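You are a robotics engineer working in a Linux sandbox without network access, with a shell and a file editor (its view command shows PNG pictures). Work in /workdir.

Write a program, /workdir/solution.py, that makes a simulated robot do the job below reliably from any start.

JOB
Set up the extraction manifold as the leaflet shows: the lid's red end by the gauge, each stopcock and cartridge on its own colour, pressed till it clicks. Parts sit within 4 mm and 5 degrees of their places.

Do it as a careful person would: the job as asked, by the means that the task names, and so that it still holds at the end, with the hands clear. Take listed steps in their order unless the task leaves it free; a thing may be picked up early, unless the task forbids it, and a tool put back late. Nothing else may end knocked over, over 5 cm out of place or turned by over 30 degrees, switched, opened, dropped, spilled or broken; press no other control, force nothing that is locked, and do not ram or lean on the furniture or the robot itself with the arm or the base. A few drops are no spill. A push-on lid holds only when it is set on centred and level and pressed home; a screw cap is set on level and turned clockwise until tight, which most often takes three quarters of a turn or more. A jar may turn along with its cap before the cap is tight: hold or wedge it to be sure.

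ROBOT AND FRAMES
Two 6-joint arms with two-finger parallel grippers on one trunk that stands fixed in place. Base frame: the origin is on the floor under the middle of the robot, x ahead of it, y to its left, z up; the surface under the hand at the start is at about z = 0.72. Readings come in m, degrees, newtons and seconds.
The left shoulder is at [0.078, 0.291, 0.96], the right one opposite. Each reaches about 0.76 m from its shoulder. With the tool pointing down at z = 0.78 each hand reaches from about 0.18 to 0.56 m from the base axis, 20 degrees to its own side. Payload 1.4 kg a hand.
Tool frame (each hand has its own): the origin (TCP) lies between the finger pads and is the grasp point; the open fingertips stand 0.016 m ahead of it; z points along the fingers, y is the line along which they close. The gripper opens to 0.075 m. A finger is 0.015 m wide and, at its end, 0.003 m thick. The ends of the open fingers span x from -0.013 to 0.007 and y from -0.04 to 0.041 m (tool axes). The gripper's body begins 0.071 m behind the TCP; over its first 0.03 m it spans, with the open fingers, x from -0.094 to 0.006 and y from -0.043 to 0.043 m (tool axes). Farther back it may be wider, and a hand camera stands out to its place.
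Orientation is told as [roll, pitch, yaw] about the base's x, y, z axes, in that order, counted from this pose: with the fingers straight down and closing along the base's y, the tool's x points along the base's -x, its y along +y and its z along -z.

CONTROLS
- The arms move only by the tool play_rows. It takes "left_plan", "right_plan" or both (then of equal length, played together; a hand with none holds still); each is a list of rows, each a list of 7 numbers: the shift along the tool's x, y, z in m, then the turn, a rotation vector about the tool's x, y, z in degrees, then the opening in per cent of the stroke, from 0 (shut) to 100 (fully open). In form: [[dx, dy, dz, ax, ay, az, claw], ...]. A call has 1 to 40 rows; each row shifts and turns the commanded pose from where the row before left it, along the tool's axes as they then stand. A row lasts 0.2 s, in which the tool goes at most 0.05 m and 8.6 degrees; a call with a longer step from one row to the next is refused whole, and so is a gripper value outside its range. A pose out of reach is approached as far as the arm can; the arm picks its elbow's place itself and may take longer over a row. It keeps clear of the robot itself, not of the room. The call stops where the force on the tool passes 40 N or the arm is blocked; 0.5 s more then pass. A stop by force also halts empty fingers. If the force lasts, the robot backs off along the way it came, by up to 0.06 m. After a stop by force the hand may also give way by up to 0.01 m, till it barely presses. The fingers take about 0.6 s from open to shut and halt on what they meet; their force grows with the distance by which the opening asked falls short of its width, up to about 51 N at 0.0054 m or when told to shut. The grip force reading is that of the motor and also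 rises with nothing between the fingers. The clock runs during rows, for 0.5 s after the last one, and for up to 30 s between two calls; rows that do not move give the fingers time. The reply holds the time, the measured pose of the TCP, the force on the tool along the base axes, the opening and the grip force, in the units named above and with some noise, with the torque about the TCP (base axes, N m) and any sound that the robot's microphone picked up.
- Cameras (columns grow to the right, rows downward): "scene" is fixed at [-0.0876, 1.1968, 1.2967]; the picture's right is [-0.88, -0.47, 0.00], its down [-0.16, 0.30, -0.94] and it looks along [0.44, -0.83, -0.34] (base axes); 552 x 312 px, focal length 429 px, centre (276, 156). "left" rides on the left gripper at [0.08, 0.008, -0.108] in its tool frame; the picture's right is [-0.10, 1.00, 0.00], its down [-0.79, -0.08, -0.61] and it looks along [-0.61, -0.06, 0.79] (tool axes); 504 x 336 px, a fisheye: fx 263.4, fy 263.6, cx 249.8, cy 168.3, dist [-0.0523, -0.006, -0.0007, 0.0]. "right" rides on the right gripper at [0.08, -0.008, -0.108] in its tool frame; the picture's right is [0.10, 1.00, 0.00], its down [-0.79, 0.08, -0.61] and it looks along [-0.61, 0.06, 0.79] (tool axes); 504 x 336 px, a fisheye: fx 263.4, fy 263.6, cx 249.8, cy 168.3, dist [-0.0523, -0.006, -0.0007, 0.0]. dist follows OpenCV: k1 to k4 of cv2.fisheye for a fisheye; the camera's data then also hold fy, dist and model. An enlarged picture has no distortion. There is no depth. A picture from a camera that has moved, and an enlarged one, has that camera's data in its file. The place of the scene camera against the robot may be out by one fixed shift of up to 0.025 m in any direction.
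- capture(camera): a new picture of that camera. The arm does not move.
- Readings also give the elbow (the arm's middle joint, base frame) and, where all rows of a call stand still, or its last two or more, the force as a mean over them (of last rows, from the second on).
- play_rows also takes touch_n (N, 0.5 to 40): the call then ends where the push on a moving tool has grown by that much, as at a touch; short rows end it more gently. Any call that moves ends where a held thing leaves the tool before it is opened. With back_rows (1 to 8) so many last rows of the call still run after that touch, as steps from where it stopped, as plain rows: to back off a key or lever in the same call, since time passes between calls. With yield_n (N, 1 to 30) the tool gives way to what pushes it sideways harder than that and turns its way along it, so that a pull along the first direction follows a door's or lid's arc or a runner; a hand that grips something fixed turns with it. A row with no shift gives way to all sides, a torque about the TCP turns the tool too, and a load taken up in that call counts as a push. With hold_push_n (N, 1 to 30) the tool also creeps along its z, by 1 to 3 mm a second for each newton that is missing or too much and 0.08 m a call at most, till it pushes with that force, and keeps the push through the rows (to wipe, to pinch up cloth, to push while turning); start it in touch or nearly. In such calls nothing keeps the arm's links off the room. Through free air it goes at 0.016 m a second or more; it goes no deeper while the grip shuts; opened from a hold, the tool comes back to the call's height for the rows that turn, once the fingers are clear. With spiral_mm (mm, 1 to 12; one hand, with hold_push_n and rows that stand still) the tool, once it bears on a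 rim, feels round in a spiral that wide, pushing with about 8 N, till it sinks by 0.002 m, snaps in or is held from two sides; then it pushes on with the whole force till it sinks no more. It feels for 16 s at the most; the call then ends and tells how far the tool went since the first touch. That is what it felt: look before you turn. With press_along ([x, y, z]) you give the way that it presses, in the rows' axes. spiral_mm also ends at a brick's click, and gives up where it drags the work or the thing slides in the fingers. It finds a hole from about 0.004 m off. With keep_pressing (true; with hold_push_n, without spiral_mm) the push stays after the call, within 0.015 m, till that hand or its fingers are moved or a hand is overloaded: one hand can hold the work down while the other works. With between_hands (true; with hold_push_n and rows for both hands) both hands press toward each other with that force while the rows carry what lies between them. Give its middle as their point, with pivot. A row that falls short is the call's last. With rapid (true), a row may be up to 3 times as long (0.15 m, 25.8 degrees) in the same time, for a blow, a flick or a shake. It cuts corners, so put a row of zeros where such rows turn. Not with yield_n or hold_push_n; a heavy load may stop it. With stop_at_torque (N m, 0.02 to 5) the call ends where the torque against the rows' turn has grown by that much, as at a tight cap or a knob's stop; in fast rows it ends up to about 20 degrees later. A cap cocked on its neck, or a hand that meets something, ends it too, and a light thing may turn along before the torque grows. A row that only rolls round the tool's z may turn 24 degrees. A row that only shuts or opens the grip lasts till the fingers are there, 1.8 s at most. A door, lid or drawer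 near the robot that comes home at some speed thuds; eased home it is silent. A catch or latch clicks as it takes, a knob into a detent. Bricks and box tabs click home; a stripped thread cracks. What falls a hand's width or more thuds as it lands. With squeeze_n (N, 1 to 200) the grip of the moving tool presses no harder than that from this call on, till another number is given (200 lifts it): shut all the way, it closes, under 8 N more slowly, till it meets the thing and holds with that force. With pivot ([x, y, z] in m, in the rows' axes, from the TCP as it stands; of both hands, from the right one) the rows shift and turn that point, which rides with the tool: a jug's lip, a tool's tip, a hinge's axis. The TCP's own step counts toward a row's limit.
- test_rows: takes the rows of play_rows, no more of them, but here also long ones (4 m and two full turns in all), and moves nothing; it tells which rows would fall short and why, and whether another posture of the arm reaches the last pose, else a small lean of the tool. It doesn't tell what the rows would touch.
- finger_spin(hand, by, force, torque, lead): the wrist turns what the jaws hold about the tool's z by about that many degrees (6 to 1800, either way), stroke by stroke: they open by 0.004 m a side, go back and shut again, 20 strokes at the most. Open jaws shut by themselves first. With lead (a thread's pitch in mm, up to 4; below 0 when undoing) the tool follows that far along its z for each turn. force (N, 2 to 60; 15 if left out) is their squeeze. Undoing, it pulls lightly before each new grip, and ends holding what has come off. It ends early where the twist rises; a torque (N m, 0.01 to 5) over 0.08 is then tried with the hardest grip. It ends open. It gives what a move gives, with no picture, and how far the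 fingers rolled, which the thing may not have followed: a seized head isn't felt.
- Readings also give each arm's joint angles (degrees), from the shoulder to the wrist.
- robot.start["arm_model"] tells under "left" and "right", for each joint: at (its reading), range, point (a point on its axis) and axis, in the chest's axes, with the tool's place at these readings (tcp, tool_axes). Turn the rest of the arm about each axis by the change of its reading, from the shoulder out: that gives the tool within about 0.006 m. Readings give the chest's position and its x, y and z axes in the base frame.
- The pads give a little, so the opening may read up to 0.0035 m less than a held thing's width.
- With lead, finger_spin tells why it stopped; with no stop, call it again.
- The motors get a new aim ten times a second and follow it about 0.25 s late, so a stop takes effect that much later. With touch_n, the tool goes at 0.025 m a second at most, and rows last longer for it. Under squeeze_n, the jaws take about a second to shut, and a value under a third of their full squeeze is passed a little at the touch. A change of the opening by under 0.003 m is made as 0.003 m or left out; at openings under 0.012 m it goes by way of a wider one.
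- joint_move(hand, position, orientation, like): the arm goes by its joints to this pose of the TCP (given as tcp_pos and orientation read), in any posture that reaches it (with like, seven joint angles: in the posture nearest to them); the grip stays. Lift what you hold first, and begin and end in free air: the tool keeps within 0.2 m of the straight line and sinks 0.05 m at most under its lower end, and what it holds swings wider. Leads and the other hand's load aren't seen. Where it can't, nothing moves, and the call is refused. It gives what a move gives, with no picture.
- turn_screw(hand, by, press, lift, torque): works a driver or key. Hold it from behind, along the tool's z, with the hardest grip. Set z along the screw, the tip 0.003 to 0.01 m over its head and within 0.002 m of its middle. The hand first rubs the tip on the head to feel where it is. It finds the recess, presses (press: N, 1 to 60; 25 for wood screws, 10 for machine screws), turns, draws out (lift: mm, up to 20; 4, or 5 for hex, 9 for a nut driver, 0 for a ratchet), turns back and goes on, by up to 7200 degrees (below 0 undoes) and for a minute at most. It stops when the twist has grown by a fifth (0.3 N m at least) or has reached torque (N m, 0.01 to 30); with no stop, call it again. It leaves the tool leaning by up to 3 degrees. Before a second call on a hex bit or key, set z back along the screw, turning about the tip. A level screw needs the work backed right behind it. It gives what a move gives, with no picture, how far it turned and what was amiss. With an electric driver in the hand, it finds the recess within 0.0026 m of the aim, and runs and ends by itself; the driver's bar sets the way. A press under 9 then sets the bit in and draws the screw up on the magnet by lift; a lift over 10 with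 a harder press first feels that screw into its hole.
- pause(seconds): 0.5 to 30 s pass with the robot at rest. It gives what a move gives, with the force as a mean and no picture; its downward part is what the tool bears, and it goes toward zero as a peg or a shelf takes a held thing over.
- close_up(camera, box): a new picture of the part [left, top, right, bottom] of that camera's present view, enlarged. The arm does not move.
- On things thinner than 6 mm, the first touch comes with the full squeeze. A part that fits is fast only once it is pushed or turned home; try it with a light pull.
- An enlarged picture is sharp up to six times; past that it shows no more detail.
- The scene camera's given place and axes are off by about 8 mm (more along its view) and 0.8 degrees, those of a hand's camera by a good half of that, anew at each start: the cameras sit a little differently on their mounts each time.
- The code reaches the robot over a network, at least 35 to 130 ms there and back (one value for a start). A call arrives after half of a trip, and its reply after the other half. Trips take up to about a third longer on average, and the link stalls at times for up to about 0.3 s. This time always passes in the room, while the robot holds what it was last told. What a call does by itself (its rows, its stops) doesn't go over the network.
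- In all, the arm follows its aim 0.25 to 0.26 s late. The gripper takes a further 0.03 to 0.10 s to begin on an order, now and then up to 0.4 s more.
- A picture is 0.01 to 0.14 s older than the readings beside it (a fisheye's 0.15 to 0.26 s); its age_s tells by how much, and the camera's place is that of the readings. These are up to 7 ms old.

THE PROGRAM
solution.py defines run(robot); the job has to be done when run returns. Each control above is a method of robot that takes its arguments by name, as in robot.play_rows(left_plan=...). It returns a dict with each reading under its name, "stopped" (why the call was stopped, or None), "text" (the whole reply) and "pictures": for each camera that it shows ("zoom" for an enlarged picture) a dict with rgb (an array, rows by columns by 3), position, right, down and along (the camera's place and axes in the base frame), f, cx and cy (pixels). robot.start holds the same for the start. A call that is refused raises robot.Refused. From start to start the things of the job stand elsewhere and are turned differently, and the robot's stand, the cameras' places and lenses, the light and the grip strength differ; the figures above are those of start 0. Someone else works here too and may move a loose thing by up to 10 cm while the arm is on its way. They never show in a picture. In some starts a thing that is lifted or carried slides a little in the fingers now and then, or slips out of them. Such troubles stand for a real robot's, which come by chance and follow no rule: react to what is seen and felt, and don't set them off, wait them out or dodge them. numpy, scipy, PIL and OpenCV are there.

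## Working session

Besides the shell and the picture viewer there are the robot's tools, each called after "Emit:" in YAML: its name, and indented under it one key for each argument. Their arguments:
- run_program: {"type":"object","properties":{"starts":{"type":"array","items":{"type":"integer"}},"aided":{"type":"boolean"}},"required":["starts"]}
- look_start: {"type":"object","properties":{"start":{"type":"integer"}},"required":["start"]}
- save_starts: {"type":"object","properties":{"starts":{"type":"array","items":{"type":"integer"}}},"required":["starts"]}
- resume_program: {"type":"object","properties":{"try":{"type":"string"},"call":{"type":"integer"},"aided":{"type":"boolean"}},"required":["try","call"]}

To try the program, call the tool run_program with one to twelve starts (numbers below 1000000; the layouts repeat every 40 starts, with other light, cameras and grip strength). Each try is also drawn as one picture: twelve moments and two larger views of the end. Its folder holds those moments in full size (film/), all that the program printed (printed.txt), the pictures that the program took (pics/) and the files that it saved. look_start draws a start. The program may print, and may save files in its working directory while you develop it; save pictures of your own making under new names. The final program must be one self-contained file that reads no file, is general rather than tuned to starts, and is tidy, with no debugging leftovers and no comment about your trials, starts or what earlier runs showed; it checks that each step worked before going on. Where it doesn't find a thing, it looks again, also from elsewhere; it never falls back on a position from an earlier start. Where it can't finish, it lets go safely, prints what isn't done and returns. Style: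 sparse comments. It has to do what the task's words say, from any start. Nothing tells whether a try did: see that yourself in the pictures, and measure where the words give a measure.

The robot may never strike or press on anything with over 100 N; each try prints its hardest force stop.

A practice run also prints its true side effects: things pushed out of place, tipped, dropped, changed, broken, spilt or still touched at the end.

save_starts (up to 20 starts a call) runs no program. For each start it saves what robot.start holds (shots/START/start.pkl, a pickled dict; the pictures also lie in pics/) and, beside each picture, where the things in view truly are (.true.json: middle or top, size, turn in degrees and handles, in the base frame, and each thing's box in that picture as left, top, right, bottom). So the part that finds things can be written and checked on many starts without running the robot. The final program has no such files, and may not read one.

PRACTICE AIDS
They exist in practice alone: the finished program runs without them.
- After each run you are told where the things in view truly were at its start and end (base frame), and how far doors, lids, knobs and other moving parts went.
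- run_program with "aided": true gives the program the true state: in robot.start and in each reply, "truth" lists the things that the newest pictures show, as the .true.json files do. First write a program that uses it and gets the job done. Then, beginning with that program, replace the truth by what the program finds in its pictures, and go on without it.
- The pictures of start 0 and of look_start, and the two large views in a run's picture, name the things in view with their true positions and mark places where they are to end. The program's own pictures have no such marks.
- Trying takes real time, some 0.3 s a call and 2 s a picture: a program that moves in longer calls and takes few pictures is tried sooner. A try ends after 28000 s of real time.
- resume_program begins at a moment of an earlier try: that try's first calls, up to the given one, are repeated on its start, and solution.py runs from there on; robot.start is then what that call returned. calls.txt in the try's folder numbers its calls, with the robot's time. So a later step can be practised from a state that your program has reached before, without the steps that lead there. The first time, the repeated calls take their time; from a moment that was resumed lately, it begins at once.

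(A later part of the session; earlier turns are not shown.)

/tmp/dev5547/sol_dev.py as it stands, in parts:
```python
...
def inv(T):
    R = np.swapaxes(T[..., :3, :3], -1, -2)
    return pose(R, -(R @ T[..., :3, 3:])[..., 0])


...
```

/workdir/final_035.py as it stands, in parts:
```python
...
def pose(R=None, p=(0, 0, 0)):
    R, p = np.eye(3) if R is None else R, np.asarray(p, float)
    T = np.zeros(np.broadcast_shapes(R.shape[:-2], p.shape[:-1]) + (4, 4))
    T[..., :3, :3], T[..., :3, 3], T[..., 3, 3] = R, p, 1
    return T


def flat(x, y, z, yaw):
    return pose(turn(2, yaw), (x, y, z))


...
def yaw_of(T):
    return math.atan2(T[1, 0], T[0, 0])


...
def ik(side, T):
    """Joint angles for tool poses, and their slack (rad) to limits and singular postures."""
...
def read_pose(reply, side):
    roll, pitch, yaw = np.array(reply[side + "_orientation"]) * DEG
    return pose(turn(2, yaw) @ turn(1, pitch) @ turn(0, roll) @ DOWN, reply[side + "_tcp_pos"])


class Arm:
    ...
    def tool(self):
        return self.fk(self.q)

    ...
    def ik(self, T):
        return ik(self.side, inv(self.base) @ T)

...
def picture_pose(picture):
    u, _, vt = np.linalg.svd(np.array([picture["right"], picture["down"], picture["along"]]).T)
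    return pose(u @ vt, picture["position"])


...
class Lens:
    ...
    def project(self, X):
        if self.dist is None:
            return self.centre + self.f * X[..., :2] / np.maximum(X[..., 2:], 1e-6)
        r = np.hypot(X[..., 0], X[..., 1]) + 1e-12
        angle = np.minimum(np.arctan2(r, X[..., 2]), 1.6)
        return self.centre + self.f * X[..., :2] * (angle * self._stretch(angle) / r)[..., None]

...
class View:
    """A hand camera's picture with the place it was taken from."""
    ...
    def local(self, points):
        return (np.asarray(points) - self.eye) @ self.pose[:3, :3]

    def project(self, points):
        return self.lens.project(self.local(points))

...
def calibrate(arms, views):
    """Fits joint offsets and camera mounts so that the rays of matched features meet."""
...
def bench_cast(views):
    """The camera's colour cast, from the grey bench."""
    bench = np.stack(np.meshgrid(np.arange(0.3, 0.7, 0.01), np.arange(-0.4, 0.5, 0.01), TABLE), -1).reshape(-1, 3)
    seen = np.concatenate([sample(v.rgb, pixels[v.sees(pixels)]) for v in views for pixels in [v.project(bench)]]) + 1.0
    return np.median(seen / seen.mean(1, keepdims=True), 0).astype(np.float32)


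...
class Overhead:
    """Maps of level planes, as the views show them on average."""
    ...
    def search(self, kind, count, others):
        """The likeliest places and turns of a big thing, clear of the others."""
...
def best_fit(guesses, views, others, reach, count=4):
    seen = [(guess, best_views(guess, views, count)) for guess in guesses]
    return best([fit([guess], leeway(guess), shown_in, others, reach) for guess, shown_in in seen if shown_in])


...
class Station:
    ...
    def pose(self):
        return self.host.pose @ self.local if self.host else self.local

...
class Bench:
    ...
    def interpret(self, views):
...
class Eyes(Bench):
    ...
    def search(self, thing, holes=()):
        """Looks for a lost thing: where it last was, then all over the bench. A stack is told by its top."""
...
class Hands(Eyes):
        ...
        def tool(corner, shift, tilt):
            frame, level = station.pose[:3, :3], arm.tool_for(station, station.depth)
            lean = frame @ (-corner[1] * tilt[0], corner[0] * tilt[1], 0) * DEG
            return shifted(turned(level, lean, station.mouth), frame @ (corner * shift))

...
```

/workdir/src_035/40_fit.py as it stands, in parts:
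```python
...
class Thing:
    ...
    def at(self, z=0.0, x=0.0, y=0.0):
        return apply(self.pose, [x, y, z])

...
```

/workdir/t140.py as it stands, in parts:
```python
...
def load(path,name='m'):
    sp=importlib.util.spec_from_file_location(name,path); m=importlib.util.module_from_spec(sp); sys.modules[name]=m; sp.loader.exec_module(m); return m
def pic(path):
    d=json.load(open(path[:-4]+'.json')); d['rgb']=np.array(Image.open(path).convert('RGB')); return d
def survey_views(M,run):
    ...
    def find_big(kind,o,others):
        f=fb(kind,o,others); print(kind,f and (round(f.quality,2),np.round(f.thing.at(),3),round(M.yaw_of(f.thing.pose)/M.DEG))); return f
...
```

```bash
cd /workdir && cat src/75_hands.py; sed -n 1,60p src/36_models.py
```

```text
# ---------------------------------------------------------------- picking and putting

HOVER = 0.014
# How far off a thing's lower end may be and still go in.
PLAY = {"vial": 0.0014, "stopcock": 0.001, "cartridge": 0.002}
PECKS = [np.zeros(3)] * 2 + [1.3 * heading(angle * DEG) for angle in (0, 180, 60, 240, 120, 300)]
# The lid may be set on with one long side lower than the other.
ROLLS = pose(turn(0, np.array([0, -4, 4, -8, 8]) * DEG))
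# How the carrier is tilted into a corner of the tank: shift, roll and pitch, push.
TILTING = [((-0.008, -0.008, 0), (8, 3), (0, 0, -2)),
           ((0, -0.008, 0), (8, 3), (3.5, 0, -2)),
           ((0, -0.008, -0.005), (8, 0), (2.5, 0, -2)),
           ((0, 0, -0.005), (8, 0), (1.4, 3, -2)),
           ((0, 0, -0.016), (0, 0), (1, 1.4, -4))]


def overtop(thing, tool):
    """How far the thing stands above the fingertips."""
    return max(thing.corners[:, 2].max() - apply(tool, TIP_CORNERS)[:, 2].min(), 0)


def hover_over(arm, thing, tool):
    above, slack = reachable(arm, shifted(tool, (overtop(thing, tool) + np.array([[0.035], [0.025], [0.015], [0.005]])) * EZ))
    return above[np.argmax(np.r_[slack[:-1] > -2 * DEG, True])]


def leave(arm, thing):
    """Takes the open fingers off the thing: straight up, or more along them where the arm doesn't easily reach so high."""
    ways = []
    for share in 0, 0.5, 1, 3, 20:
        poses = shifted(arm.tool, np.arange(0.012, 0.11, 0.003)[:, None] * unit(EZ - share * arm.tool[:3, 2]))
        q, slack = reachable(arm, poses)
        clear = np.argmax(np.r_[Space([thing.hull]).clearance(*arm_spheres(arm, q[:-1], 0)) > 0.01, True])
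        ways.append((min(slack[clear], (q[clear, 2] - 36 * DEG) / 2, 0) - 0.1 * DEG * share, poses[clear]))
    note("leave", *[w[0] / DEG for w in ways])
    arm.glide(max(ways, key=lambda way: way[0])[1], 0.008, False)


class Hands(Eyes):
    def best_gap(self, arm, thing, tool, width):
        """The opening that leaves the fingers most room on both their sides."""
        gaps = opening(thing.kind, width, thing.upright) + np.arange(0, 0.013, 0.002)
        room = self.space(thing).clearance(*arm_spheres(arm, np.tile(arm.ik(tool)[0], (len(gaps), 1)), gaps))
        return gaps[np.minimum(room, (gaps - gaps[0]) / 2 + 0.001).argmax()]

    # -- picking

    def look_at(self, arm, thing, leg, earlier=()):
        """Spots the thing; a round one that turns out to be rolled is still taken from the same side."""
        before, view = thing.pose, self.spot(arm, thing, earlier)
        spin = spin_between(before, thing.pose) if thing.kind in LYING else 0
        leg.grasp = flat(0, 0, 0, -spin) @ leg.grasp
        return view, abs(spin)

    def approach(self, thing, plan):
        """Brings a hand over the thing for the grip that plan() gives, and has it look from there."""
        def cost():
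            grips = Grips(leg.grasp[None], np.array([leg.width]), 0, SPINS[:1])
            return visit_costs(arm, thing.kind, grips, Station(None, thing.pose, thing.depth), self.space(thing), 0, 1).min()

        view = None
        for count in range(4):
            leg, spin = plan(), 0
            arm, goal = leg.arm, thing.pose @ leg.grasp
            note_leg(leg)
            hover, planned = hover_over(arm, thing, goal), cost()
            fresh = view and view.arm is arm and span(arm.q, hover) < 0.08
            if not fresh:
                self.forget_corrections()
            self.travel(arm, hover, self.best_gap(arm, thing, goal, leg.width))
            if not fresh:
                view, spin = self.look_at(arm, thing, leg)
            change = twist_of(thing.pose @ leg.grasp @ inv(goal), goal[:3, 3])
            if norm(change[:3]) < 0.005 and norm(change[3:]) < 8 * DEG and (count or spin < 15 * DEG) and cost() <= planned + 1.5:
                return leg, view
        raise Failed(f"the {thing} keeps moving")

    def pick(self, thing, plan):
        leg, view = self.approach(thing, plan)
        arm, goal = leg.arm, thing.pose @ leg.grasp
        arm.glide(shifted(goal, (overtop(thing, goal) + 0.005) * EZ))
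        self.look_at(arm, thing, leg, [view])
        goal = thing.pose @ leg.grasp
        height = apply(goal, PADS)[2]
        arm.take_aim(shifted(goal, (apply(arm.tool, PADS)[2] - height) * EZ), PADS, 0.0012, 2 * DEG, 3)
        arm.rise(height + 0.003 - apply(arm.tool, PADS)[2], 0.006)
        arm.take_aim(goal, PADS, 0.0015, 2.5 * DEG, 2)
        if thing.upright:
            arm.dip(PADS, height)
            arm.settle(PADS, height)
        else:
            arm.dip(PADS, height - apply(goal, TIP_CORNERS)[:, 2].min() + thing.corners[:, 2].min() - 0.0025)
        if apply(arm.tool, PADS)[2] > height + 0.009:
            for rack in (t for t in self.others(thing) if "rack" in t.kind):
                rack.lost = Space([rack.hull]).clearance(apply(arm.tool, PADS)[None, None], np.zeros(1), 0.06)[0] < 0.05
            raise Failed("the fingers landed on something")
        # The pads square the thing up, but leave it as it lay along them.
        miss = twist_of(inv(arm.tool) @ goal, PADS) * (1, 0, 1, 0, 1, 0)
        arm.width, arm.clicked = leg.width, False
        arm.grip(0, 6)
        note("shut", arm.gap, 1000 * miss[:3], miss[4] / DEG)
        if arm.emptied or arm.gap > leg.width + 0.003:
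            raise Failed(f"the fingers did not close on the {thing}")
        mate, lift, thing.host, thing.depth, thing.fast = self.mate(thing), thing.depth + 0.02, None, 0.0, False
        arm.hold(thing, arm.tool @ motion(miss, PADS) @ inv(leg.grasp))
        arm.weight = WEIGHT.get(thing.kind, 0.0)
        if mate:
            note("MATE", mate)
            arm.press(shifted(arm.tool, 0.025 * unit((thing.centre - mate.centre) * (1, 1, 0))), -1.5 * EZ, PADS, 8)
        arm.rise(lift + 0.003 * arm.weight)
        self.check_hold(arm)
        return leg

    # -- putting

    def best_seat(self, arm, stations):
        """The station, turned if it may be, that suits the grip best."""
        thing, space, least, chosen = arm.held, self.space(arm.held), np.inf, None
        for station in sorted(stations, key=lambda s: np.min(s.cost)):
            if np.min(station.cost) < least:
                spins = SPINS if thing.kind in LYING and station.free_turn else SPINS[:1]
                spins = ROLLS if thing.kind == "lid" and station.depth else spins
                grips = Grips(arm.grasp[None], np.array([arm.width]), 0, spins)
                costs = station.cost + visit_costs(arm, thing.kind, grips, station, space, 0.3, 1)[0] + 16 * abs(spins[:, 2, 1])
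                if costs.min() < least:
                    least, chosen = costs.min(), replace(station, local=station.local @ spins[costs.argmin()])
        if not chosen:
            raise Failed(f"the {thing} can't be set down with this grip")
        note("seat", least, chosen.host, yaw_of(chosen.local) / DEG, chosen.drop)
        return chosen

    def post_helper(self, arm, station):
        """The other hand looks at the opening from the side."""
        aside = unit(arm.tool[:3, 1] * (1, 1, 0))
        return self.watch([arm.other], station.mouth + 0.004 * EZ,
                          lambda way: abs(unit(way * (1, 1, 0)) @ aside) - 1.5 * norm(way) - 1.5 * abs(unit(way)[:, 2] - 0.55))

    def put(self, arm, stations):
        thing, helper = arm.held, None
        self.forget_corrections()

        def hover():
            return arm.above(arm.tool_for(station, station.depth), arm.tip, HOVER + 0.002 * arm.weight)

        for _ in range(3):
            station = self.best_seat(arm, stations)
            self.travel(arm, hover())
            if station.depth:
                helper = self.post_helper(arm, station)
                self.sight(arm, helper, thing, station)
            if span(arm.q, hover()) < 0.025:
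                break
        if station.depth and thing.kind == "lid":
            self.set_lid_on(arm, station)
            return
        if station.depth:
            (self.tilt_in if thing.kind == "carrier" else self.enter)(arm, helper, station)
        self.lower(arm, station)
        if station.clicks and not arm.clicked:
            self.click(arm, station)
        self.release(arm, station)
        if station.depth and not thing.fast:
            self.check_seat(arm, helper, thing, station)

    def enter(self, arm, helper, station):
        """Dips the held thing's end into its opening; where it lands on the rim, looks and aims anew."""
        thing, play = arm.held, PLAY[arm.held.kind]
        for count, peck in enumerate(PECKS):
            if count:
                for height in 0.01, 0.014:
                    if (thing.at() - station.mouth)[2] < 0.005:
                        arm.dip(arm.tip, station.mouth[2] + height)
                self.sight(arm, helper, thing, station)
            goal = shifted(arm.tool_for(station, station.depth), play * peck)
            if arm.take_aim(goal, arm.tip, 0.4 * play, 1.3 * DEG) > 2.5 * play:
                self.sight(arm, helper, thing, station)
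                arm.take_aim(shifted(arm.tool_for(station, station.depth), play * peck), arm.tip, 0.4 * play, 1.3 * DEG)
            arm.dip(arm.tip, station.mouth[2] - 0.0045)
            note("dipped", 1000 * (thing.at() - station.mouth))
            deeper = shifted(arm.tool, max(station.mouth[2] - 0.011 - thing.at()[2], -0.008) * EZ)
            arm.press(deeper, -(5 if thing.kind in PARTS else 0.5) * EZ, arm.tip)
            miss = thing.at() - station.mouth
            note("PECK", thing.kind, station.host.kind, count, 1000 * miss)
            if arm.clicked or miss[2] < -0.004 and norm(miss[:2]) < 0.006:
                return
        raise Failed(f"the {thing} did not go in")

    def set_lid_on(self, arm, station):
        lid = arm.held
        arm.take_aim(arm.tool_for(station, station.depth), arm.tip, 0.0008, 0.5 * DEG)
        arm.dip(arm.tip, station.pose[2, 3] - 0.006)
        note("lowered", 1000 * (lid.at() - station.pose[:3, 3]))
        self.release(arm, station)
        self.spot_lid(arm, lid)
        self.ease_home(lid)

    def tilt_in(self, arm, helper, station):
        """Sets one corner of the carrier into the tank, slides it against the walls there and levels it."""
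        thing = arm.held

        def tool(corner, shift, tilt):
            frame, level = station.pose[:3, :3], arm.tool_for(station, station.depth)
            lean = frame @ (-corner[1] * tilt[0], corner[0] * tilt[1], 0) * DEG
            return shifted(turned(level, lean, station.mouth), frame @ (corner * shift))

        def ease(corner):
            slack = reachable(arm, np.array([tool(corner, shift, tilt) for shift, tilt, _ in TILTING]))[1]
            return min(slack.min(), 3 * DEG) + DEG * CHANCE.random()

        for count, corner in enumerate(sorted(np.array(list(product((1, -1), (1, -1), [1]))), key=ease)[:0:-1]):
            if count:
                arm.rise(station.mouth[2] + 0.016 - thing.at()[2], 0.005)
                arm.glide(arm.tool_for(station, station.depth + 0.016), 0.005)
                self.sight(arm, helper, thing, station)
            first = tool(corner, *TILTING[0][:2])
            arm.glide(shifted(first, 0.02 * EZ), 0.005)
            arm.take_aim(first, arm.tip, 0.0015, 0.8 * DEG, 3)
            arm.dip(arm.tip, station.mouth[2] + 0.002)
            for shift, tilt, force in TILTING:
                arm.press(tool(corner, shift, tilt), station.pose[:3, :3] @ (corner * force), arm.tip, 4)
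                note("tilting", corner[:2], *twist_of(inv(station.pose) @ shifted(thing.pose, -station.depth * EZ), np.zeros(3)).reshape(2, 3) * [[1000], [1 / DEG]])
            arm.press(arm.tool_for(station, station.depth - 0.03), -2 * EZ, arm.tip, 4)
            self.check_hold(arm)
            note("sunk", 1000 * (thing.corners[::2, 2] - station.mouth[2]))
            if thing.corners[::2, 2].max() < station.mouth[2] - 0.014:
                return
        raise Failed(f"the {thing} did not go in")

    def lower(self, arm, station):
        """Lowers the held thing till it rests, or to where it is to be let fall."""
        thing = arm.held
        for peck in PECKS[1:]:
            lean = cross(peck, EZ) * 1.7 * DEG
            goal = turned(arm.tool_for(station, 0), lean, station.pose[:3, 3] + 0.05 * EZ)
            if thing.at()[2] - station.pose[2, 3] > 0.004:
                arm.glide(goal, 0.007, False)
            if station.clicks:
                return
            if not station.drop:
                arm.press(goal, -(3 + arm.weight) * EZ, arm.tip, 2)
            note("lowered", 1000 * (thing.at() - station.pose[:3, 3]))
            if thing.at()[2] - station.pose[2, 3] < (0.01 if station.drop else 0.005) or not station.depth:
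                return
            arm.rise(0.009)
        raise Failed(f"the {thing} did not go right down")

    def click(self, arm, station):
        """Presses ever harder till the thing clicks."""
        with suppress(Failed):
            for force in 8, 14, 18, 23, 28:
                stopped = arm.press(arm.tool_for(station, 0), -force * EZ, arm.tip)
                miss = arm.held.at() - station.pose[:3, 3]
                note("press", force, hardest_push(arm, arm.q), 1000 * miss, stopped)
                if arm.clicked or "force" in (stopped or "") or norm(miss[:2]) > 0.008 or miss[2] < -0.012:
                    break
        if not arm.clicked:
            raise Failed(f"the {arm.held} did not click")

    def release(self, arm, station):
        thing, arm.held, arm.weight = arm.held, None, 0.0
        slip = (thing.kind in SIGNS) * (thing.at() - station.seat[:3, 3]) * (1, 1, 0)
        thing.pose, thing.fast = shifted(station.seat, slip), arm.clicked
        thing.host, thing.depth = station.host, station.depth + station.drop
        if thing.kind in LYING:
            arm.press(arm.tool_for(station, 0), -1.5 * EZ, arm.tip, 2, keen=0)
        elif not station.drop:
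            arm.follow([arm.q], False)
        arm.grip(self.best_gap(arm, thing, arm.tool, arm.width), 4)
        leave(arm, thing)
        thing.fast &= arm.clicked

    def check_seat(self, arm, helper, thing, station):
        place = self.sight(arm, helper, thing, station)
        if place is None:
            thing.host = thing.host if thing.kind in WEIGHT else None
            raise Missing(thing)
        note("SEATED", thing, twist_of(inv(thing.pose) @ place, np.zeros(3)) * np.repeat((1000, 1 / DEG), 3))
        if thing.kind not in LYING or not station.holds(replace(thing, pose=place)):
            thing.pose = place

    def lid_miss(self, lid):
        """How the lid is shifted and turned from lying level in the tank."""
        return twist_of(inv(flat(*lid.host.at(LID_SEAT), yaw_of(lid.host.pose))) @ lid.pose, np.zeros(3))

    def seat_lid(self, lid):
        tank = lid.host
        self.relocate(lid, flat(*lid.at()[:2], TABLE + LID_SEAT, yaw_of(lid.pose)))
        level = flat(*lid.at()[:2], TABLE, yaw_of(lid.pose))
        self.relocate(lid, tank.pose @ inv(level) @ lid.pose)
        self.relocate(tank, level)
        lid.fast = True

    def secure_lid(self, lid):
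        """Looks whether the lid still lies level in the tank, and pushes it home if it doesn't."""
        self.forget_corrections()
        for aside in lid.pose[:3, 1], -lid.pose[:3, 1]:
            arm = self.watch(self.arms, lid.centre, lambda way: -6 * norm(way - 0.15 * aside - 0.2 * EZ))
            if arm:
                self.spot_lid(arm, lid)
                off = self.lid_miss(lid)
                note("LEVEL", 1000 * off[:3], off[3:] / DEG)
                if abs(off[3]) < 2.8 * DEG and abs(off[4]) < DEG:
                    self.seat_lid(lid)
                    return
        self.ease_home(lid)

    def ease_home(self, lid):
        """Pushes the lid along and across, toward its low side or the middle, till it lies level and goes no farther."""
        axis, stops = 0, 0
        for count in range(7):
            off = self.lid_miss(lid)
            high_side = off[:2] + (-0.12 * off[4], 0.15 * off[3])
            way = -math.copysign(1, high_side[axis]) * heading(yaw_of(lid.pose) + axis * math.pi / 2)
            stopped = self.nudge_lid(lid, way, abs(off[axis]) + 0.015, 5 + count / 2)
            axis, stops = (1 - axis, stops + 1) if stopped else (axis, 0)
            off = self.lid_miss(lid)
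            note("LID", stopped, 1000 * off[:3], off[3:] / DEG)
            if stops >= 2 and norm(off[:3]) < 0.018 and abs(off[3]) < 3.2 * DEG and abs(off[4]) < (0.9 + 0.15 * count) * DEG:
                self.seat_lid(lid)
                return
        raise Failed("the lid did not drop in")

    def nudge_lid(self, lid, way, length, force):
        """Pushes the lid by its bar; tells whether it came to a stop within this length."""
        spot = lid.centre + 0.094 * lid.pose[:3, 0] * round(-way @ lid.pose[:3, 0]) - 0.004 * way
        chosen = pusher([lid], spot, 0.035 * way, [0.0205], self.arms, self.space(lid))
        if not chosen:
            raise Failed("the lid can't be pushed home")
        arm, start = chosen[0], shifted(chosen[1], -0.003 * way - lid.centre)
        self.forget_corrections()
        self.travel(arm, hover_over(arm, lid, shifted(start, lid.centre)))
        arm.grip(0, 4)
        self.spot_lid(arm, lid)
        start = shifted(start, lid.centre)
        arm.glide(shifted(start, 0.02 * EZ))
        arm.take_aim(start, PADS, 0.0015, 3 * DEG, 2)
        arm.dip(PADS, apply(start, PADS)[2])
        arm.settle(PADS, apply(start, PADS)[2])
        gap = run_up(lid, arm, start, way)
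        note("push", arm.side, way @ lid.pose[:3, :3], "tool z", start[:3, 2] @ lid.pose[:3, :3], "x", start[:3, 0] @ lid.pose[:3, :3], "gap", gap, arm.q / DEG)
        gone = arm.urge(way, gap + length, force) - gap
        self.relocate(lid, shifted(lid.pose, max(gone - 0.005, 0) * way))
        arm.glide(start, 0.005, False)
        arm.rise(0.035)
        self.spot_lid(arm, lid)
        return gone < length

    def best_shove(self, thing):
        """A shove for a thing that can't be gripped; where that won't free it, a little one for what hems it in."""
        plan = plan_shove(thing, self.arms, self.space(thing))
        if not plan or plan.cost > 7 or thing in self.shoved:
            for stack in (self.stack(t) for t in self.hemming(thing, 0.04) if t not in self.shoved):
                aside = plan_clearing(stack, thing, self.arms, self.space(*stack), self.space(thing, *stack))
                if aside:
                    return aside
        if not plan:
            raise Stuck(f"the {thing} can't be reached")
        return plan

    def shove(self, plan):
        thing, arm, start, way = plan.thing, plan.arm, plan.start, plan.way
        before, weight = thing.centre, WEIGHT.get(thing.kind, 0)
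        self.forget_corrections()
        if thing.kind == "tank":
            arm.grip(0, 4)
            self.travel(arm, arm.ik(shifted(start, 0.025 * EZ))[0])
        else:
            self.travel(arm, hover_over(arm, max(self.stack(thing), key=lambda t: t.centre[2]), start))
            self.spot(arm, thing)
            if norm(thing.centre - before) > 0.008:
                return
            start = shifted(start, thing.centre - before)
            arm.grip(0, 4)
            arm.glide(shifted(start, (overtop(thing, start) + 0.005) * EZ))
        self.shoved.append(thing)
        arm.glide(start, 0.005, False)
        arm.press(start, -weight * EZ, PADS)
        gap = run_up(thing, arm, start, way)
        if thing.kind in LYING or weight:
            arm.press(shifted(start, (gap + plan.length) * way), weight * (0.7 * way - EZ), PADS, 12)
        else:
            arm.urge(way, gap + plan.length, 20 if thing.kind == "tank" else 9)
        note("shoved", thing, way, plan.length, gap, 1000 * (arm.tool - start)[:3, 3], plan.cost)
        self.relocate(thing, shifted(thing.pose, max((arm.tool - start)[:3, 3] @ way - gap, 0) * way))
        thing.lost = True
        arm.rise(min(overtop(thing, arm.tool), 0.03) + 0.02)

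    def recover(self):
        """After a mishap, empty hands open and all hands back away."""
        for arm in self.arms:
            if arm.held and arm.emptied:
                arm.held.lost, arm.held, arm.weight = True, None, 0.0
            if not arm.held and not arm.claw:
                arm.grip(max(arm.gap, arm.width) + 0.008, 4)
            self.withdraw(arm)
def row(pitch):
    return (np.arange(6) - 2.5) * pitch


def rack(height, hole):
    return Shape(box(GREY, 236, 44, 0, height), *(disc(DARK, hole, height, x) for x in row(40)))


def luer(paint):
    return tube(paint, 1.3, 0, 1.9, 2.35), tube(paint, 2.35, 1.9, 9)


# A part's z runs up from its tip. The gauge is at the tank's -x end, and so is the lid's red spot.
GAUGE = np.array([-97, -65, 39.5])
FITTINGS = stub(DARK, 18.8, 14, 1, GAUGE), stub(BRASS, 4.5, 20, 0, (-132, 0, 49))
SHAPES = {
    "tank": Shape(box(GLASS, 242.5, 99.5, 3, 115.5), *FITTINGS, stub(WHITE, 17.4, 0.4, 1, GAUGE - 7.2 * EY),
                  *(tube(DARK, 7.8, 0, 3, x=x, y=y) for x in (-104.5, 104.5) for y in (-35, 35))),
    "carrier": Shape(box(WHITE, 228, 84, 0, 4), box(WHITE, 220, 32, 4, 12.5), box(WHITE, 220, 32, 55, 67),
                     *(box(WHITE, 7, 32, 12.5, 55, x) for x in (-106.5, 106.5)),
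                     *(disc(UNKNOWN, 8.45, z, x) for x in row(35) for z in (12.5, 67))),
    "lid": Shape(box(WHITE, 232, 88, 0, 8.8), box(WHITE, 243.5, 99.6, 8.8, 15), box(WHITE, 216, 28, 15, 32),
                 *(disc(paint, radius, 32, x, layer) for colour, x in enumerate(row(35))
                   for paint, radius, layer in ((colour, 11, 1), (WHITE, 3.9, 2), (DARK, 2.3, 3)))),
    "vial rack": rack(32, 8.8), "stopcock rack": rack(18, 2.7), "cartridge rack": rack(32, 7.7),
    "vial": Shape(tube(GLOSS, 7.8, 0, 74), tube(WHITE, 7.8, 74, 82), tube(AMBER, 7.8, 82, 92),
                  disc(UNKNOWN, 7.82, 92), disc(DARK, 6.7, 92, layer=2)),
    "stopcock": Shape(*luer(OWN), tube(OWN, 6.47, 9, 41), disc(OWN, 3.7, 41),
                      stub(PALE, 4, 5.5, 1, (0, -6.75, 20)), box(PALE, 3.3, 2.4, 13.2, 26.7, y=-10.7)),
    "cartridge": Shape(*luer(WHITE), tube(WHITE, 4, 9, 12, 7.5), tube(WHITE, 7.5, 12, 35), tube(OWN, 7.5, 35, 63),
                       tube(WHITE, 7.5, 63, 71), tube(WHITE, 10.5, 71, 73), disc(UNKNOWN, 5.9, 73)),
}
HULLS = {kind: shape.solids[~shape.solids.mark] for kind, shape in SHAPES.items()} | {
    "tank": Solids.join([*FITTINGS, *(box(GLASS, 244, 5, 0, 118, y=y) for y in (-47.5, 47.5)),
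                         *(box(GLASS, 5, 100, 0, 118, x) for x in (-119.5, 119.5))]),
    "vial": tube(AMBER, 8, 0, 92),
    "stopcock": Solids.join([tube(OWN, 2.4, 0, 9), tube(OWN, 6.5, 9, 41), box(WHITE, 4, 6, 13, 27, y=-9)]),
    "cartridge": Solids.join([tube(WHITE, 2.4, 0, 9), tube(WHITE, 7.5, 10, 71), tube(WHITE, 10.5, 71, 73)]),
}
EXTENT = {kind: np.array(size) / 1000 for kind, size in {
    "tank": (244, 100, 118), "carrier": (228, 84, 67), "lid": (244, 100, 32),
    "vial rack": (236, 44, 32), "stopcock rack": (236, 44, 18), "cartridge rack": (236, 44, 32),
    "vial": (16, 16, 92), "stopcock": (13, 13, 41), "cartridge": (15, 15, 73)}.items()}
WEIGHT = {"carrier": 2.8, "lid": 4.2}
LID_SEAT = 0.109
# The height of a part's tip in its rack.
SEAT = {"vial": 0.007, "stopcock": 0.009, "cartridge": 0.007}
SUNK = {kind: EXTENT[kind + " rack"][2] - seat for kind, seat in SEAT.items()}
# Of a part on its side: the middle of its colour, that point's height, and the slope of its axis.
LYING = {"vial": (0.04, 0.008, 0), "stopcock": (0.025, 0.0065, 0), "cartridge": (0.049, 0.0094, 2.9 * DEG)}
```

```bash
cd /workdir && cat > t141.py <<'E'
import sys,pickle,cv2
from t140 import *
M=load('final_035.py'); run=sys.argv[1]; J,V=survey_views(M,run); J.interpret(V)
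A={a.side:a for a in J.arms}; ims=[]
for name in sys.argv[2:]:
    p=pic(f'/workdir/runs/{run}/pics/{name}.png'); a=A[name.split('_')[1]]
    m0=M.inv(M.read_pose(J.robot.start,a.side))@M.picture_pose(J.robot.start['pictures'][a.side])
    a.motor=M.ik(a.side,M.picture_pose(p)@M.inv(m0))[0]; a.way=0*a.way
    v=M.View(p,a); im=cv2.resize(p['rgb'],None,fx=1.5,fy=1.5)
    print(name,np.round(a.tool[:3,3],3),np.round(a.tool[:3,2],2))
    for t in J.things:
        if v.local(t.centre)[2]<0: continue
        for c in v.project(t.corners): cv2.circle(im,tuple((c*1.5).astype(int).tolist()),2,(255,0,255) if 'rack' in t.kind else (0,255,255),-1)
    ims.append(im)
while len(ims)%2: ims.append(0*ims[0])
Image.fromarray(np.vstack([np.hstack(ims[i:i+2]) for i in range(0,len(ims),2)])).save('v/a.png')
E
python3 t141.py 035_start142 474_left 496_left 499_left 513_left
```

```text
474_left [0.281 0.057 0.785] [ 0.05 -0.15 -0.99]
496_left [0.33  0.116 0.787] [ 0.22  0.4  -0.89]
499_left [0.339 0.113 0.808] [ 0.19  0.27 -0.94]
513_left [0.438 0.194 0.901] [-0.29 -0.45 -0.84]
```

View /workdir/v/a.png

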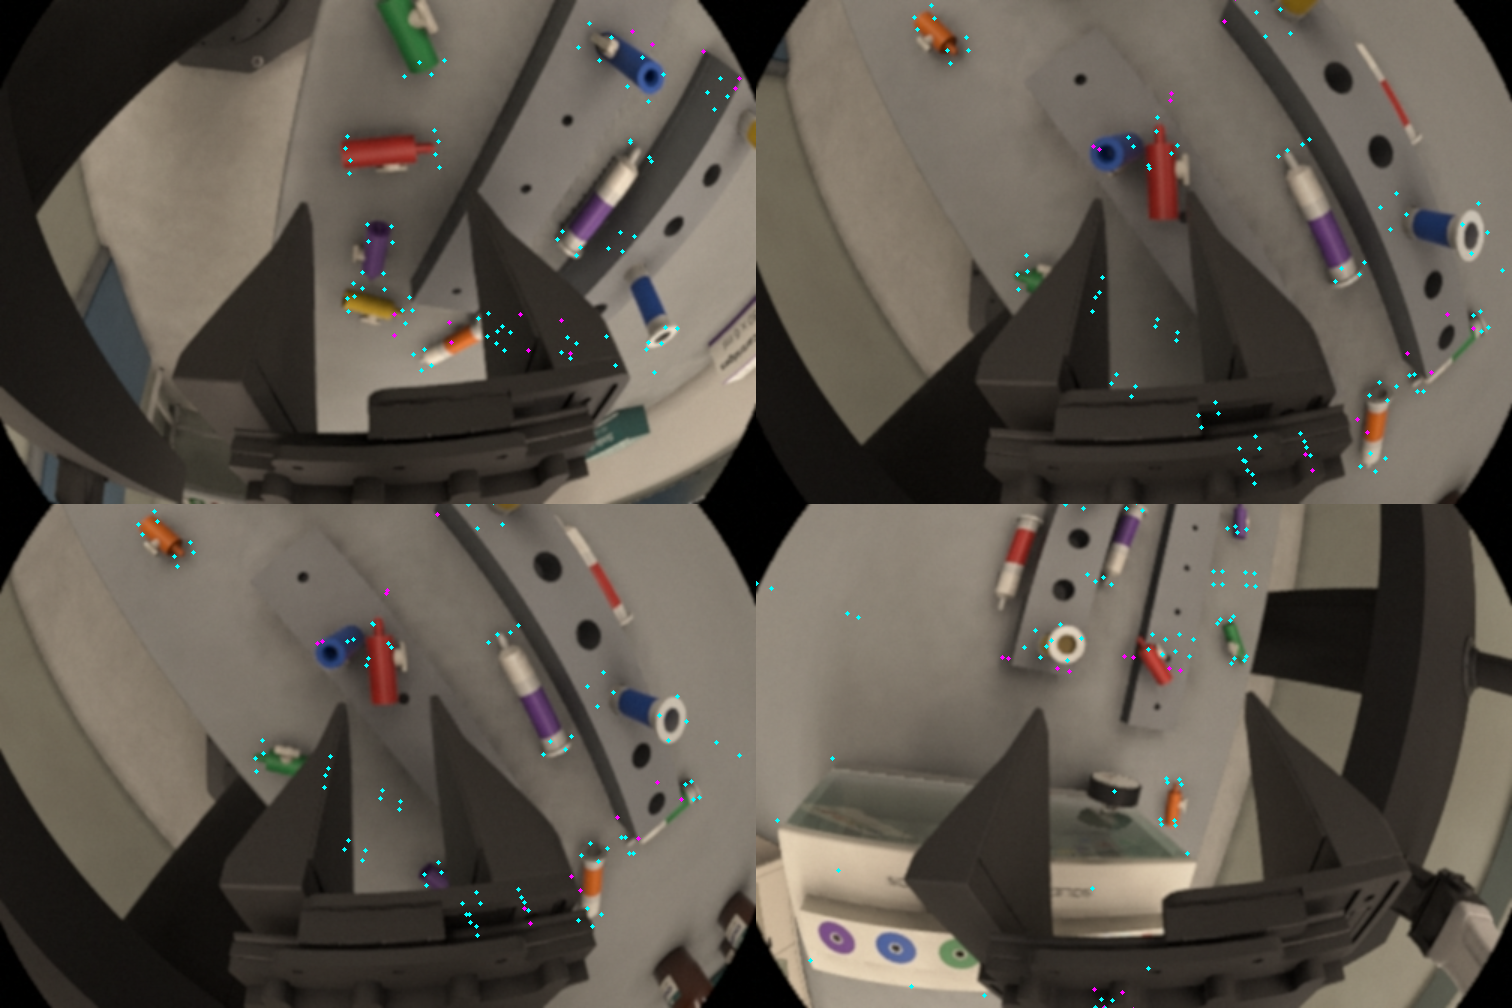

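```bash
cd /workdir && cat src/40_fit.py; cat > t142.py <<'E'
import sys
from t140 import *
M=load(sys.argv[1]); run=sys.argv[2]; J,V=survey_views(M,run)
marks=M.calibrate(J.arms,V)
for arm in J.arms: arm.cast=M.bench_cast([v for v in V if v.arm is arm])
O=M.Overhead(V,M.BENCH); things=[]
for kind in list(M.SIGNS)[:4]: things.append(M.find_big(kind,O,things).thing)
kind='stopcock rack'
for c,pl in enumerate(O.search(kind,12,things)):
    f=M.best_fit([M.Thing(kind,pl)],V,things,0.008,6)
    print(c,np.round(pl[:2,3],3),round(M.yaw_of(pl)/M.DEG),f and (round(f.quality,3),f.count,np.round(f.thing.at(),3),round(M.yaw_of(f.thing.pose)/M.DEG)))
f0=M.find_big(kind,O,things)
for k in range(-3,4):
    g=M.Thing(kind,f0.thing.pose@M.flat(0.04*k,0,0,0))
    f=M.best_fit([g],V,things,0.004,6); f2=M.best_fit([g],V,things,0.004,10)
    print(k,round(f.quality,3),f.count,np.round(f.thing.at(),3),round(f2.quality,3),f2.count)
E
python3 t142.py final_035.py 035_start142
```

```text
# ---------------------------------------------------------------- fitting shapes to pictures

DRAWS = np.random.default_rng(0).normal(size=(600, 6)) * (np.arange(600) > 5)[:, None]
BARREL = np.array([0.0065 * heading(a * DEG) + z * EZ for a in range(0, 360, 10) for z in np.arange(0.011, 0.033, 0.0012)])


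@dataclass(eq=False)
class Thing:
    kind: str
    pose: np.ndarray
    colour: int = UNKNOWN
    host: "Thing" = None
    depth: float = 0.0
    lost: bool = False
    fast: bool = False

    def __str__(self):
        return self.kind if self.colour == UNKNOWN else f"{COLOURS[self.colour]} {self.kind}"

    @property
    def shape(self):
        return SHAPES[self.kind]

    @property
    def solids(self):
        own = self.shape.solids
        return replace(own, pose=self.pose @ own.pose, paint=np.where(own.paint == OWN, self.colour, own.paint))

    @property
    def hull(self):
        return replace(HULLS[self.kind], pose=self.pose @ HULLS[self.kind].pose)

    @property
    def axis(self):
        return self.pose[:3, 2]

    @property
    def upright(self):
        return self.pose[2, 2] > 0.7

    @property
    def root(self):
        return self.host.root if self.host else self

    def at(self, z=0.0, x=0.0, y=0.0):
        return apply(self.pose, [x, y, z])

    @property
    def centre(self):
        return self.at(EXTENT[self.kind][2] / 2)

    @property
    def corners(self):
        return apply(self.pose, np.array(list(product((-0.5, 0.5), (-0.5, 0.5), (0, 1)))) * EXTENT[self.kind])

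    def moved(self, change):
        return replace(self, pose=change @ self.pose)


def edge_strength(inner, outer, inside, outside, step):
    """From 0 to 1: how much two colours (hsv) and the step between them look like an edge between these paints."""
    coloured = (inner >= 0) & (inner < WHITE)
    suits = likeness(np.where(inner == GLASS, UNKNOWN, inner), inside, 0.7 * coloured) * likeness(outer, outside)
    suits *= 1 - 0.9 * ((coloured | (inner == GLASS) | (inner == BRASS)) & (inner != outer)) * likeness(inner, outside)
    suits *= (inside[..., 2] < outside[..., 2]) | ~np.isin(inner, (DARK, AMBER, GLASS)) | np.isin(outer, (DARK, AMBER))
    return (0.03 + suits) * step ** 2 / (step ** 2 + 0.1 ** 2)


class Outline:
    """The edges of a thing that a view should show, and the steps in colour found across them."""

    def __init__(self, thing, view, others, reach=0.0):
        shape, own = thing.shape, thing.solids
        here, onward = shape.edges(apply(inv(thing.pose), view.eye))
        P = own.points(shape.k, here)
        pixels = view.project(P)
        along = view.project(own.points(shape.k, onward)) - pixels
        keep = np.flatnonzero((shape.lot < norm(along) / 5) & view.sees(pixels))
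        keep = keep[in_sight(P[keep], view.eye, *view.other_arm)]
        P, pixels, k = P[keep], pixels[keep], shape.k[keep]
        normal = unit(along[keep] @ [[0, 1], [-1, 0]])

        scene = Solids.join([own] + [t.hull if t.kind == "tank" else t.solids for t in others])
        depth, hit, face = (a.reshape(2, -1) for a in scene.cast(view.eye, view.rays(np.r_[pixels - normal, pixels + normal])))
        flip = (hit[1] == k) & (hit[0] != k)
        normal[flip] *= -1
        depth, hit, face = (np.where(flip, a[::-1], a) for a in (depth, hit, face))
        distance = norm(P - view.eye)
        shown = (hit[0] == k) & ((hit[1] != k) | (face[0] != face[1])) & (depth[1] > distance - 0.003 - 3 * distance / view.lens.f[0])
        paint = np.where((hit < 0) | (hit >= len(own)) & (scene.paint[hit] == GLASS), UNKNOWN, scene.paint[hit])
        alike = paint[0] == paint[1]
        shown &= ~alike | (((face[0] != face[1]) | own.mark[k] | (depth[1] > distance + 0.004)) & (paint[0] != GLASS))

        self.view, self.k, self.points = view, k[shown], P[shown]
        self.pixels, self.normal, self.paint = pixels[shown], normal[shown], paint[:, shown]
        self.scale = view.lens.f[0] / norm(thing.centre - view.eye)
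        if reach and len(self):
            self._find_steps(int(np.clip(reach * self.scale, 3, 45)) + 3)

    def __len__(self):
        return len(self.k)

    def _find_steps(self, span):
        ticks = np.arange(-span, span + 1.0)
        line = self.pixels[:, None] + ticks[:, None] * self.normal[:, None]
        aside = self.normal[:, None] @ [[0, 1], [-1, 0]]
        rgb = sum(sample(self.view.balanced, line + s * aside) for s in (-1, 0, 1)) / 3
        slope = norm(rgb[:, 2:] - rgb[:, :-2])
        before, peak, after = slope[:, :-2], slope[:, 1:-1], slope[:, 2:]
        hsv, seen = hsv_of(rgb), self.view.sees(line)
        tops = (peak > before) & (peak >= after) & seen[:, :-4] & seen[:, 4:]
        self.strength = tops * edge_strength(*self.paint[:, :, None], hsv[:, :-4], hsv[:, 4:], peak)
        self.places = ticks[2:-2] + np.clip((after - before) / (4 * peak - 2 * (after + before) + 1e-9), -0.5, 0.5)

    def misses(self, pixels, blur):
        """For the edge points at these pixels: how far off the likeliest step is, and its weight."""
        miss = self.places - ((pixels - self.pixels) * self.normal).sum(1)[:, None]
        score = self.strength / (1 + (miss / blur) ** 2) ** 2
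        chosen = np.arange(len(self)), score.argmax(1)
        return miss[chosen], score[chosen]

    def scores(self, pixels=None):
        return self.misses(self.pixels if pixels is None else pixels, 2 + 0.00015 * self.scale)[1]

    def agreement(self, changes, blur):
        """For each rigid change of the thing, the summed strength of the blurred picture's steps under its edges."""
        few, width = slice(None, None, len(self) // 70 + 1), max(blur * self.scale, 1.2)
        image = cv2.blur(self.view.balanced, (int(0.75 * width) * 2 + 1,) * 2)
        pixels = self.view.project(self.points[few] @ changes[:, :3, :3].transpose(0, 2, 1) + changes[:, None, :3, 3])
        inside, outside = (sample(image, pixels + side * width * self.normal[few]) for side in (-1, 1))
        strength = edge_strength(*self.paint[:, few], hsv_of(inside), hsv_of(outside), norm(outside - inside) * 0.7)
        return len(self) * (strength * self.view.sees(pixels)).mean(1)


def spread_matrix(shift, spin, frame=np.eye(3)):
    """The information in a guess of a pose that is good to these shifts and turns along the frame's axes."""
    B = np.kron(np.eye(2), frame)
    return B @ np.diag(np.r_[np.ones(3) * shift, np.ones(3) * spin] ** -2.0) @ B.T


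def outlines_of(group, view, others, reach=0.0):
    outlines = [Outline(t, view, others + [u for u in group if u is not t], reach) for t in group]
    return [o for o in outlines if len(o)]


def likeliest(group, prior, views, others):
    """The rigid change of these things, among many drawn from the prior, that best lays their edges on those seen."""
    outlines = [o for view in views for o in outlines_of(group, view, others)]
    spread, leaders = np.linalg.cholesky(inv(prior)), np.zeros((6, 6))
    for count, shrink, blur in (600, 1.2, 0.002), (240, 0.35, 0.0012), (120, 0.12, 0.0007):
        trials = np.tile(leaders, (count // 6, 1)) + shrink * DRAWS[:count]
        changes = motion(trials @ spread.T, group[0].centre)
        score = sum(o.agreement(changes, blur) for o in outlines) / (sum(map(len, outlines)) + 30) - 0.004 * norm(trials) ** 2
        leaders = trials[np.argsort(-score)[:6]]
    return changes[score.argmax()]


@dataclass
class Fit:
    thing: Thing
    change: np.ndarray
    scores: list
    views: list

    @property
    def count(self):
        return sum(map(len, self.scores))

    @property
    def quality(self):
        return sum(s.sum() for s in self.scores) / (self.count + 5)


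STEADY, FIXED, LOOSE = (spread_matrix(*spread) for spread in ((0.0003, 0.001), (1e-6, 1e-6), (0.003, 0.012)))


def fit_all(groups, priors, views, others, reach, changes=None):
    """Moves rigid groups of things, and the cameras, till the things' edges lie on those in the views.

    The priors, and the changes to begin from, are those of the groups and then those of the views."""
    n, centres = len(groups), [group[0].centre for group in groups] + [view.eye for view in views]
    changes = np.array(changes or [np.eye(4)] * len(centres))
    for near in reach, reach / 2.5, reach / 6:
        placed, begun, outlines = [[t.moved(c) for t in group] for group, c in zip(groups, changes)], inv(changes), []
        for k, i in product(range(n), range(n, len(centres))):
            rest = others + [t for group in placed if group is not placed[k] for t in group]
            outlines += [(k, i, o) for o in outlines_of(placed[k], views[i - n].moved(changes[i]), rest, 1.5 * near)]
        for blur in near * np.array([1, 0.8, 0.6, 0.45]):
            H, scores = np.zeros((6 * len(centres),) * 2), [[np.zeros(0) for _ in views] for _ in groups]
            g = -np.concatenate([prior @ twist_of(*at) for prior, *at in zip(priors, changes, centres)])
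            pivots, now = [apply(*at) for at in zip(changes, centres)], [v.moved(c) for v, c in zip(views, changes[n:])]
            for k, prior in enumerate(priors):
                H[6 * k:6 * k + 6, 6 * k:6 * k + 6] = prior
            for k, i, o in outlines:
                view, P = now[i - n], apply(changes[k] @ begun[k], o.points)
                pixels = view.project(P)
                miss, score = o.misses(pixels, max(blur * o.scale, 1.2 + 0.0001 * o.scale))
                scores[k][i - n] = np.r_[scores[k][i - n], o.scores(pixels)]
                move = np.einsum("ni,nij->nj", o.normal, view.lens.slope(view.local(P))) @ view.pose[:3, :3].T
                J = np.hstack([move, cross(P - pivots[k], move), -move, cross(pivots[i] - P, move)])
                weight = score / (0.6 + 0.0001 * o.scale) ** 2 / (1 + len(P) / 60)
                both = np.r_[6 * k:6 * k + 6, 6 * i:6 * i + 6]
                H[np.ix_(both, both)] += J.T @ (J * weight[:, None])
                g[both] += J.T @ (miss * weight)
            changes = np.array([motion(*step) for step in zip(np.linalg.solve(H, g).reshape(-1, 6), pivots)]) @ changes
    return [Fit(group[0].moved(change), change, s, now) for group, change, s in zip(groups, changes, scores)]


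def fit(group, prior, views, others, reach, start=np.eye(4)):
    """The last view is taken to be right, unless there are many."""
    plays = [STEADY] * (len(views) - 1) + [STEADY if len(views) > 3 else FIXED]
    return fit_all([group], [prior] + plays, views, others, reach, [start] + [np.eye(4)] * len(views))[0]


def best(fits):
    return max(fits, key=lambda found: found.quality, default=None)


def locate(group, prior, views, others):
    """The better of two fits: from where the things are thought to be, and from the likeliest place round there."""
    found = fit(group, prior, views, others, 0.003)
    if found.quality < 0.75:
        found = best([found, fit(group, prior, views, others, 0.002, likeliest(group, prior, views, others))])
    return found


def best_roll(stopcock, views, others):
    """The stopcock turned about its axis to where its handle shows, or at least isn't missed."""
    def pale_patches(view):
        """Rays to the barrel, and how much more they look white than coloured."""
        points = apply(stopcock.pose, BARREL)
        rays, pixels = unit(points - view.eye), view.project(points)
        facing = -(rays * unit(apply(stopcock.pose, BARREL * (1, 1, 0)) - stopcock.at())).sum(1)
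        seen = (facing > 0.45) & view.sees(pixels) & in_sight(points, view.eye, *view.other_arm)
        hsv = hsv_of(sample(view.balanced, pixels))
        return rays, seen * facing * (2 * likeness(PALE, hsv) - 1)

    def worth(place):
        guess, total = replace(stopcock, pose=place), -abs(spin_between(stopcock.pose, place))
        handle = guess.solids.paint == PALE
        for view, (rays, pale) in zip(views, patches):
            total += pale[guess.solids[handle].cast(view.eye, rays)[0] < norm(stopcock.centre - view.eye)].sum()
            for o in outlines_of([guess], view, others, 0.0012):
                total += (o.misses(o.pixels, 2 + 0.0006 * o.scale)[1] - 0.35)[handle[o.k]].sum()
        return total

    patches = [pale_patches(view) for view in views]
    places = stopcock.pose @ pose(turn(2, np.arange(-180, 180, 12) * DEG))
    return replace(stopcock, pose=max(places[places[:, 2, 1] < 0.3], key=worth))


def pinpoint(group, prior, views, others):
    """Like locate, with any turn of a stopcock about its axis."""
    found = locate(group, prior, views, others)
    if group[0].kind == "stopcock":
        found = fit([best_roll(found.thing, views, others)], prior, views, others, 0.002)
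    return found
0 [0.35  0.036] 90 (np.float64(0.634), 581, array([0.351, 0.038, 0.715]), 91)
1 [ 0.353 -0.045] 92 (np.float64(0.404), 561, array([ 0.352, -0.04 ,  0.715]), 90)
2 [0.371 0.027] 34 (np.float64(0.196), 554, array([0.376, 0.03 , 0.719]), 35)
3 [0.368 0.045] 156 (np.float64(0.167), 600, array([0.367, 0.044, 0.724]), 157)
4 [0.35  0.075] 92 (np.float64(0.736), 501, array([0.351, 0.08 , 0.714]), 91)
5 [0.35  0.114] 92 (np.float64(0.569), 530, array([0.349, 0.116, 0.719]), 91)
6 [ 0.353 -0.006] 90 (np.float64(0.471), 580, array([ 0.351, -0.004,  0.718]), 91)
7 [0.371 0.009] 150 (np.float64(0.162), 581, array([0.373, 0.009, 0.718]), 150)
8 [ 0.404 -0.018] 148 (np.float64(0.193), 545, array([ 0.402, -0.016,  0.718]), 147)
9 [0.404 0.03 ] 152 (np.float64(0.156), 588, array([0.407, 0.029, 0.721]), 152)
10 [0.404 0.051] 32 (np.float64(0.183), 547, array([0.406, 0.054, 0.716]), 33)
11 [0.407 0.099] 58 (np.float64(0.207), 560, array([0.404, 0.096, 0.72 ]), 57)
-3 0.306 559 [ 0.352 -0.08   0.714] 0.277 787
-2 0.405 562 [ 0.352 -0.04   0.714] 0.395 737
-1 0.525 551 [ 0.352 -0.     0.714] 0.499 741
0 0.636 581 [0.351 0.038 0.715] 0.596 742
1 0.738 500 [0.351 0.08  0.714] 0.712 782
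2 0.58 532 [0.35  0.12  0.715] 0.576 779
3 0.49 471 [0.349 0.158 0.717] 0.508 744
```

Emit:
save_starts:
  starts: [80,81,83,87,90,91,141,348,72,59,60,63,64,65,66,67,70,71,199,82]

```text
shots/80: start.pkl, pics/000_scene.true.json, pics/000_right.true.json, pics/000_left.true.json
shots/81: start.pkl, pics/000_scene.true.json, pics/000_right.true.json, pics/000_left.true.json
shots/83: start.pkl, pics/000_scene.true.json, pics/000_right.true.json, pics/000_left.true.json
shots/87: start.pkl, pics/000_scene.true.json, pics/000_right.true.json, pics/000_left.true.json
shots/90: start.pkl, pics/000_scene.true.json, pics/000_right.true.json, pics/000_left.true.json
shots/91: start.pkl, pics/000_scene.true.json, pics/000_right.true.json, pics/000_left.true.json
shots/141: start.pkl, pics/000_scene.true.json, pics/000_right.true.json, pics/000_left.true.json
shots/348: start.pkl, pics/000_scene.true.json, pics/000_right.true.json, pics/000_left.true.json
shots/72: start.pkl, pics/000_scene.true.json, pics/000_right.true.json, pics/000_left.true.json
shots/59: start.pkl, pics/000_scene.true.json, pics/000_right.true.json, pics/000_left.true.json
shots/60: start.pkl, pics/000_scene.true.json, pics/000_right.true.json, pics/000_left.true.json
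shots/63: start.pkl, pics/000_scene.true.json, pics/000_right.true.json, pics/000_left.true.json
shots/64: start.pkl, pics/000_scene.true.json, pics/000_right.true.json, pics/000_left.true.json
shots/65: start.pkl, pics/000_scene.true.json, pics/000_right.true.json, pics/000_left.true.json
shots/66: start.pkl, pics/000_scene.true.json, pics/000_right.true.json, pics/000_left.true.json
shots/67: start.pkl, pics/000_scene.true.json, pics/000_right.true.json, pics/000_left.true.json
shots/70: start.pkl, pics/000_scene.true.json, pics/000_right.true.json, pics/000_left.true.json
shots/71: start.pkl, pics/000_scene.true.json, pics/000_right.true.json, pics/000_left.true.json
shots/199: start.pkl, pics/000_scene.true.json, pics/000_right.true.json, pics/000_left.true.json
shots/82: start.pkl, pics/000_scene.true.json, pics/000_right.true.json, pics/000_left.true.json
```

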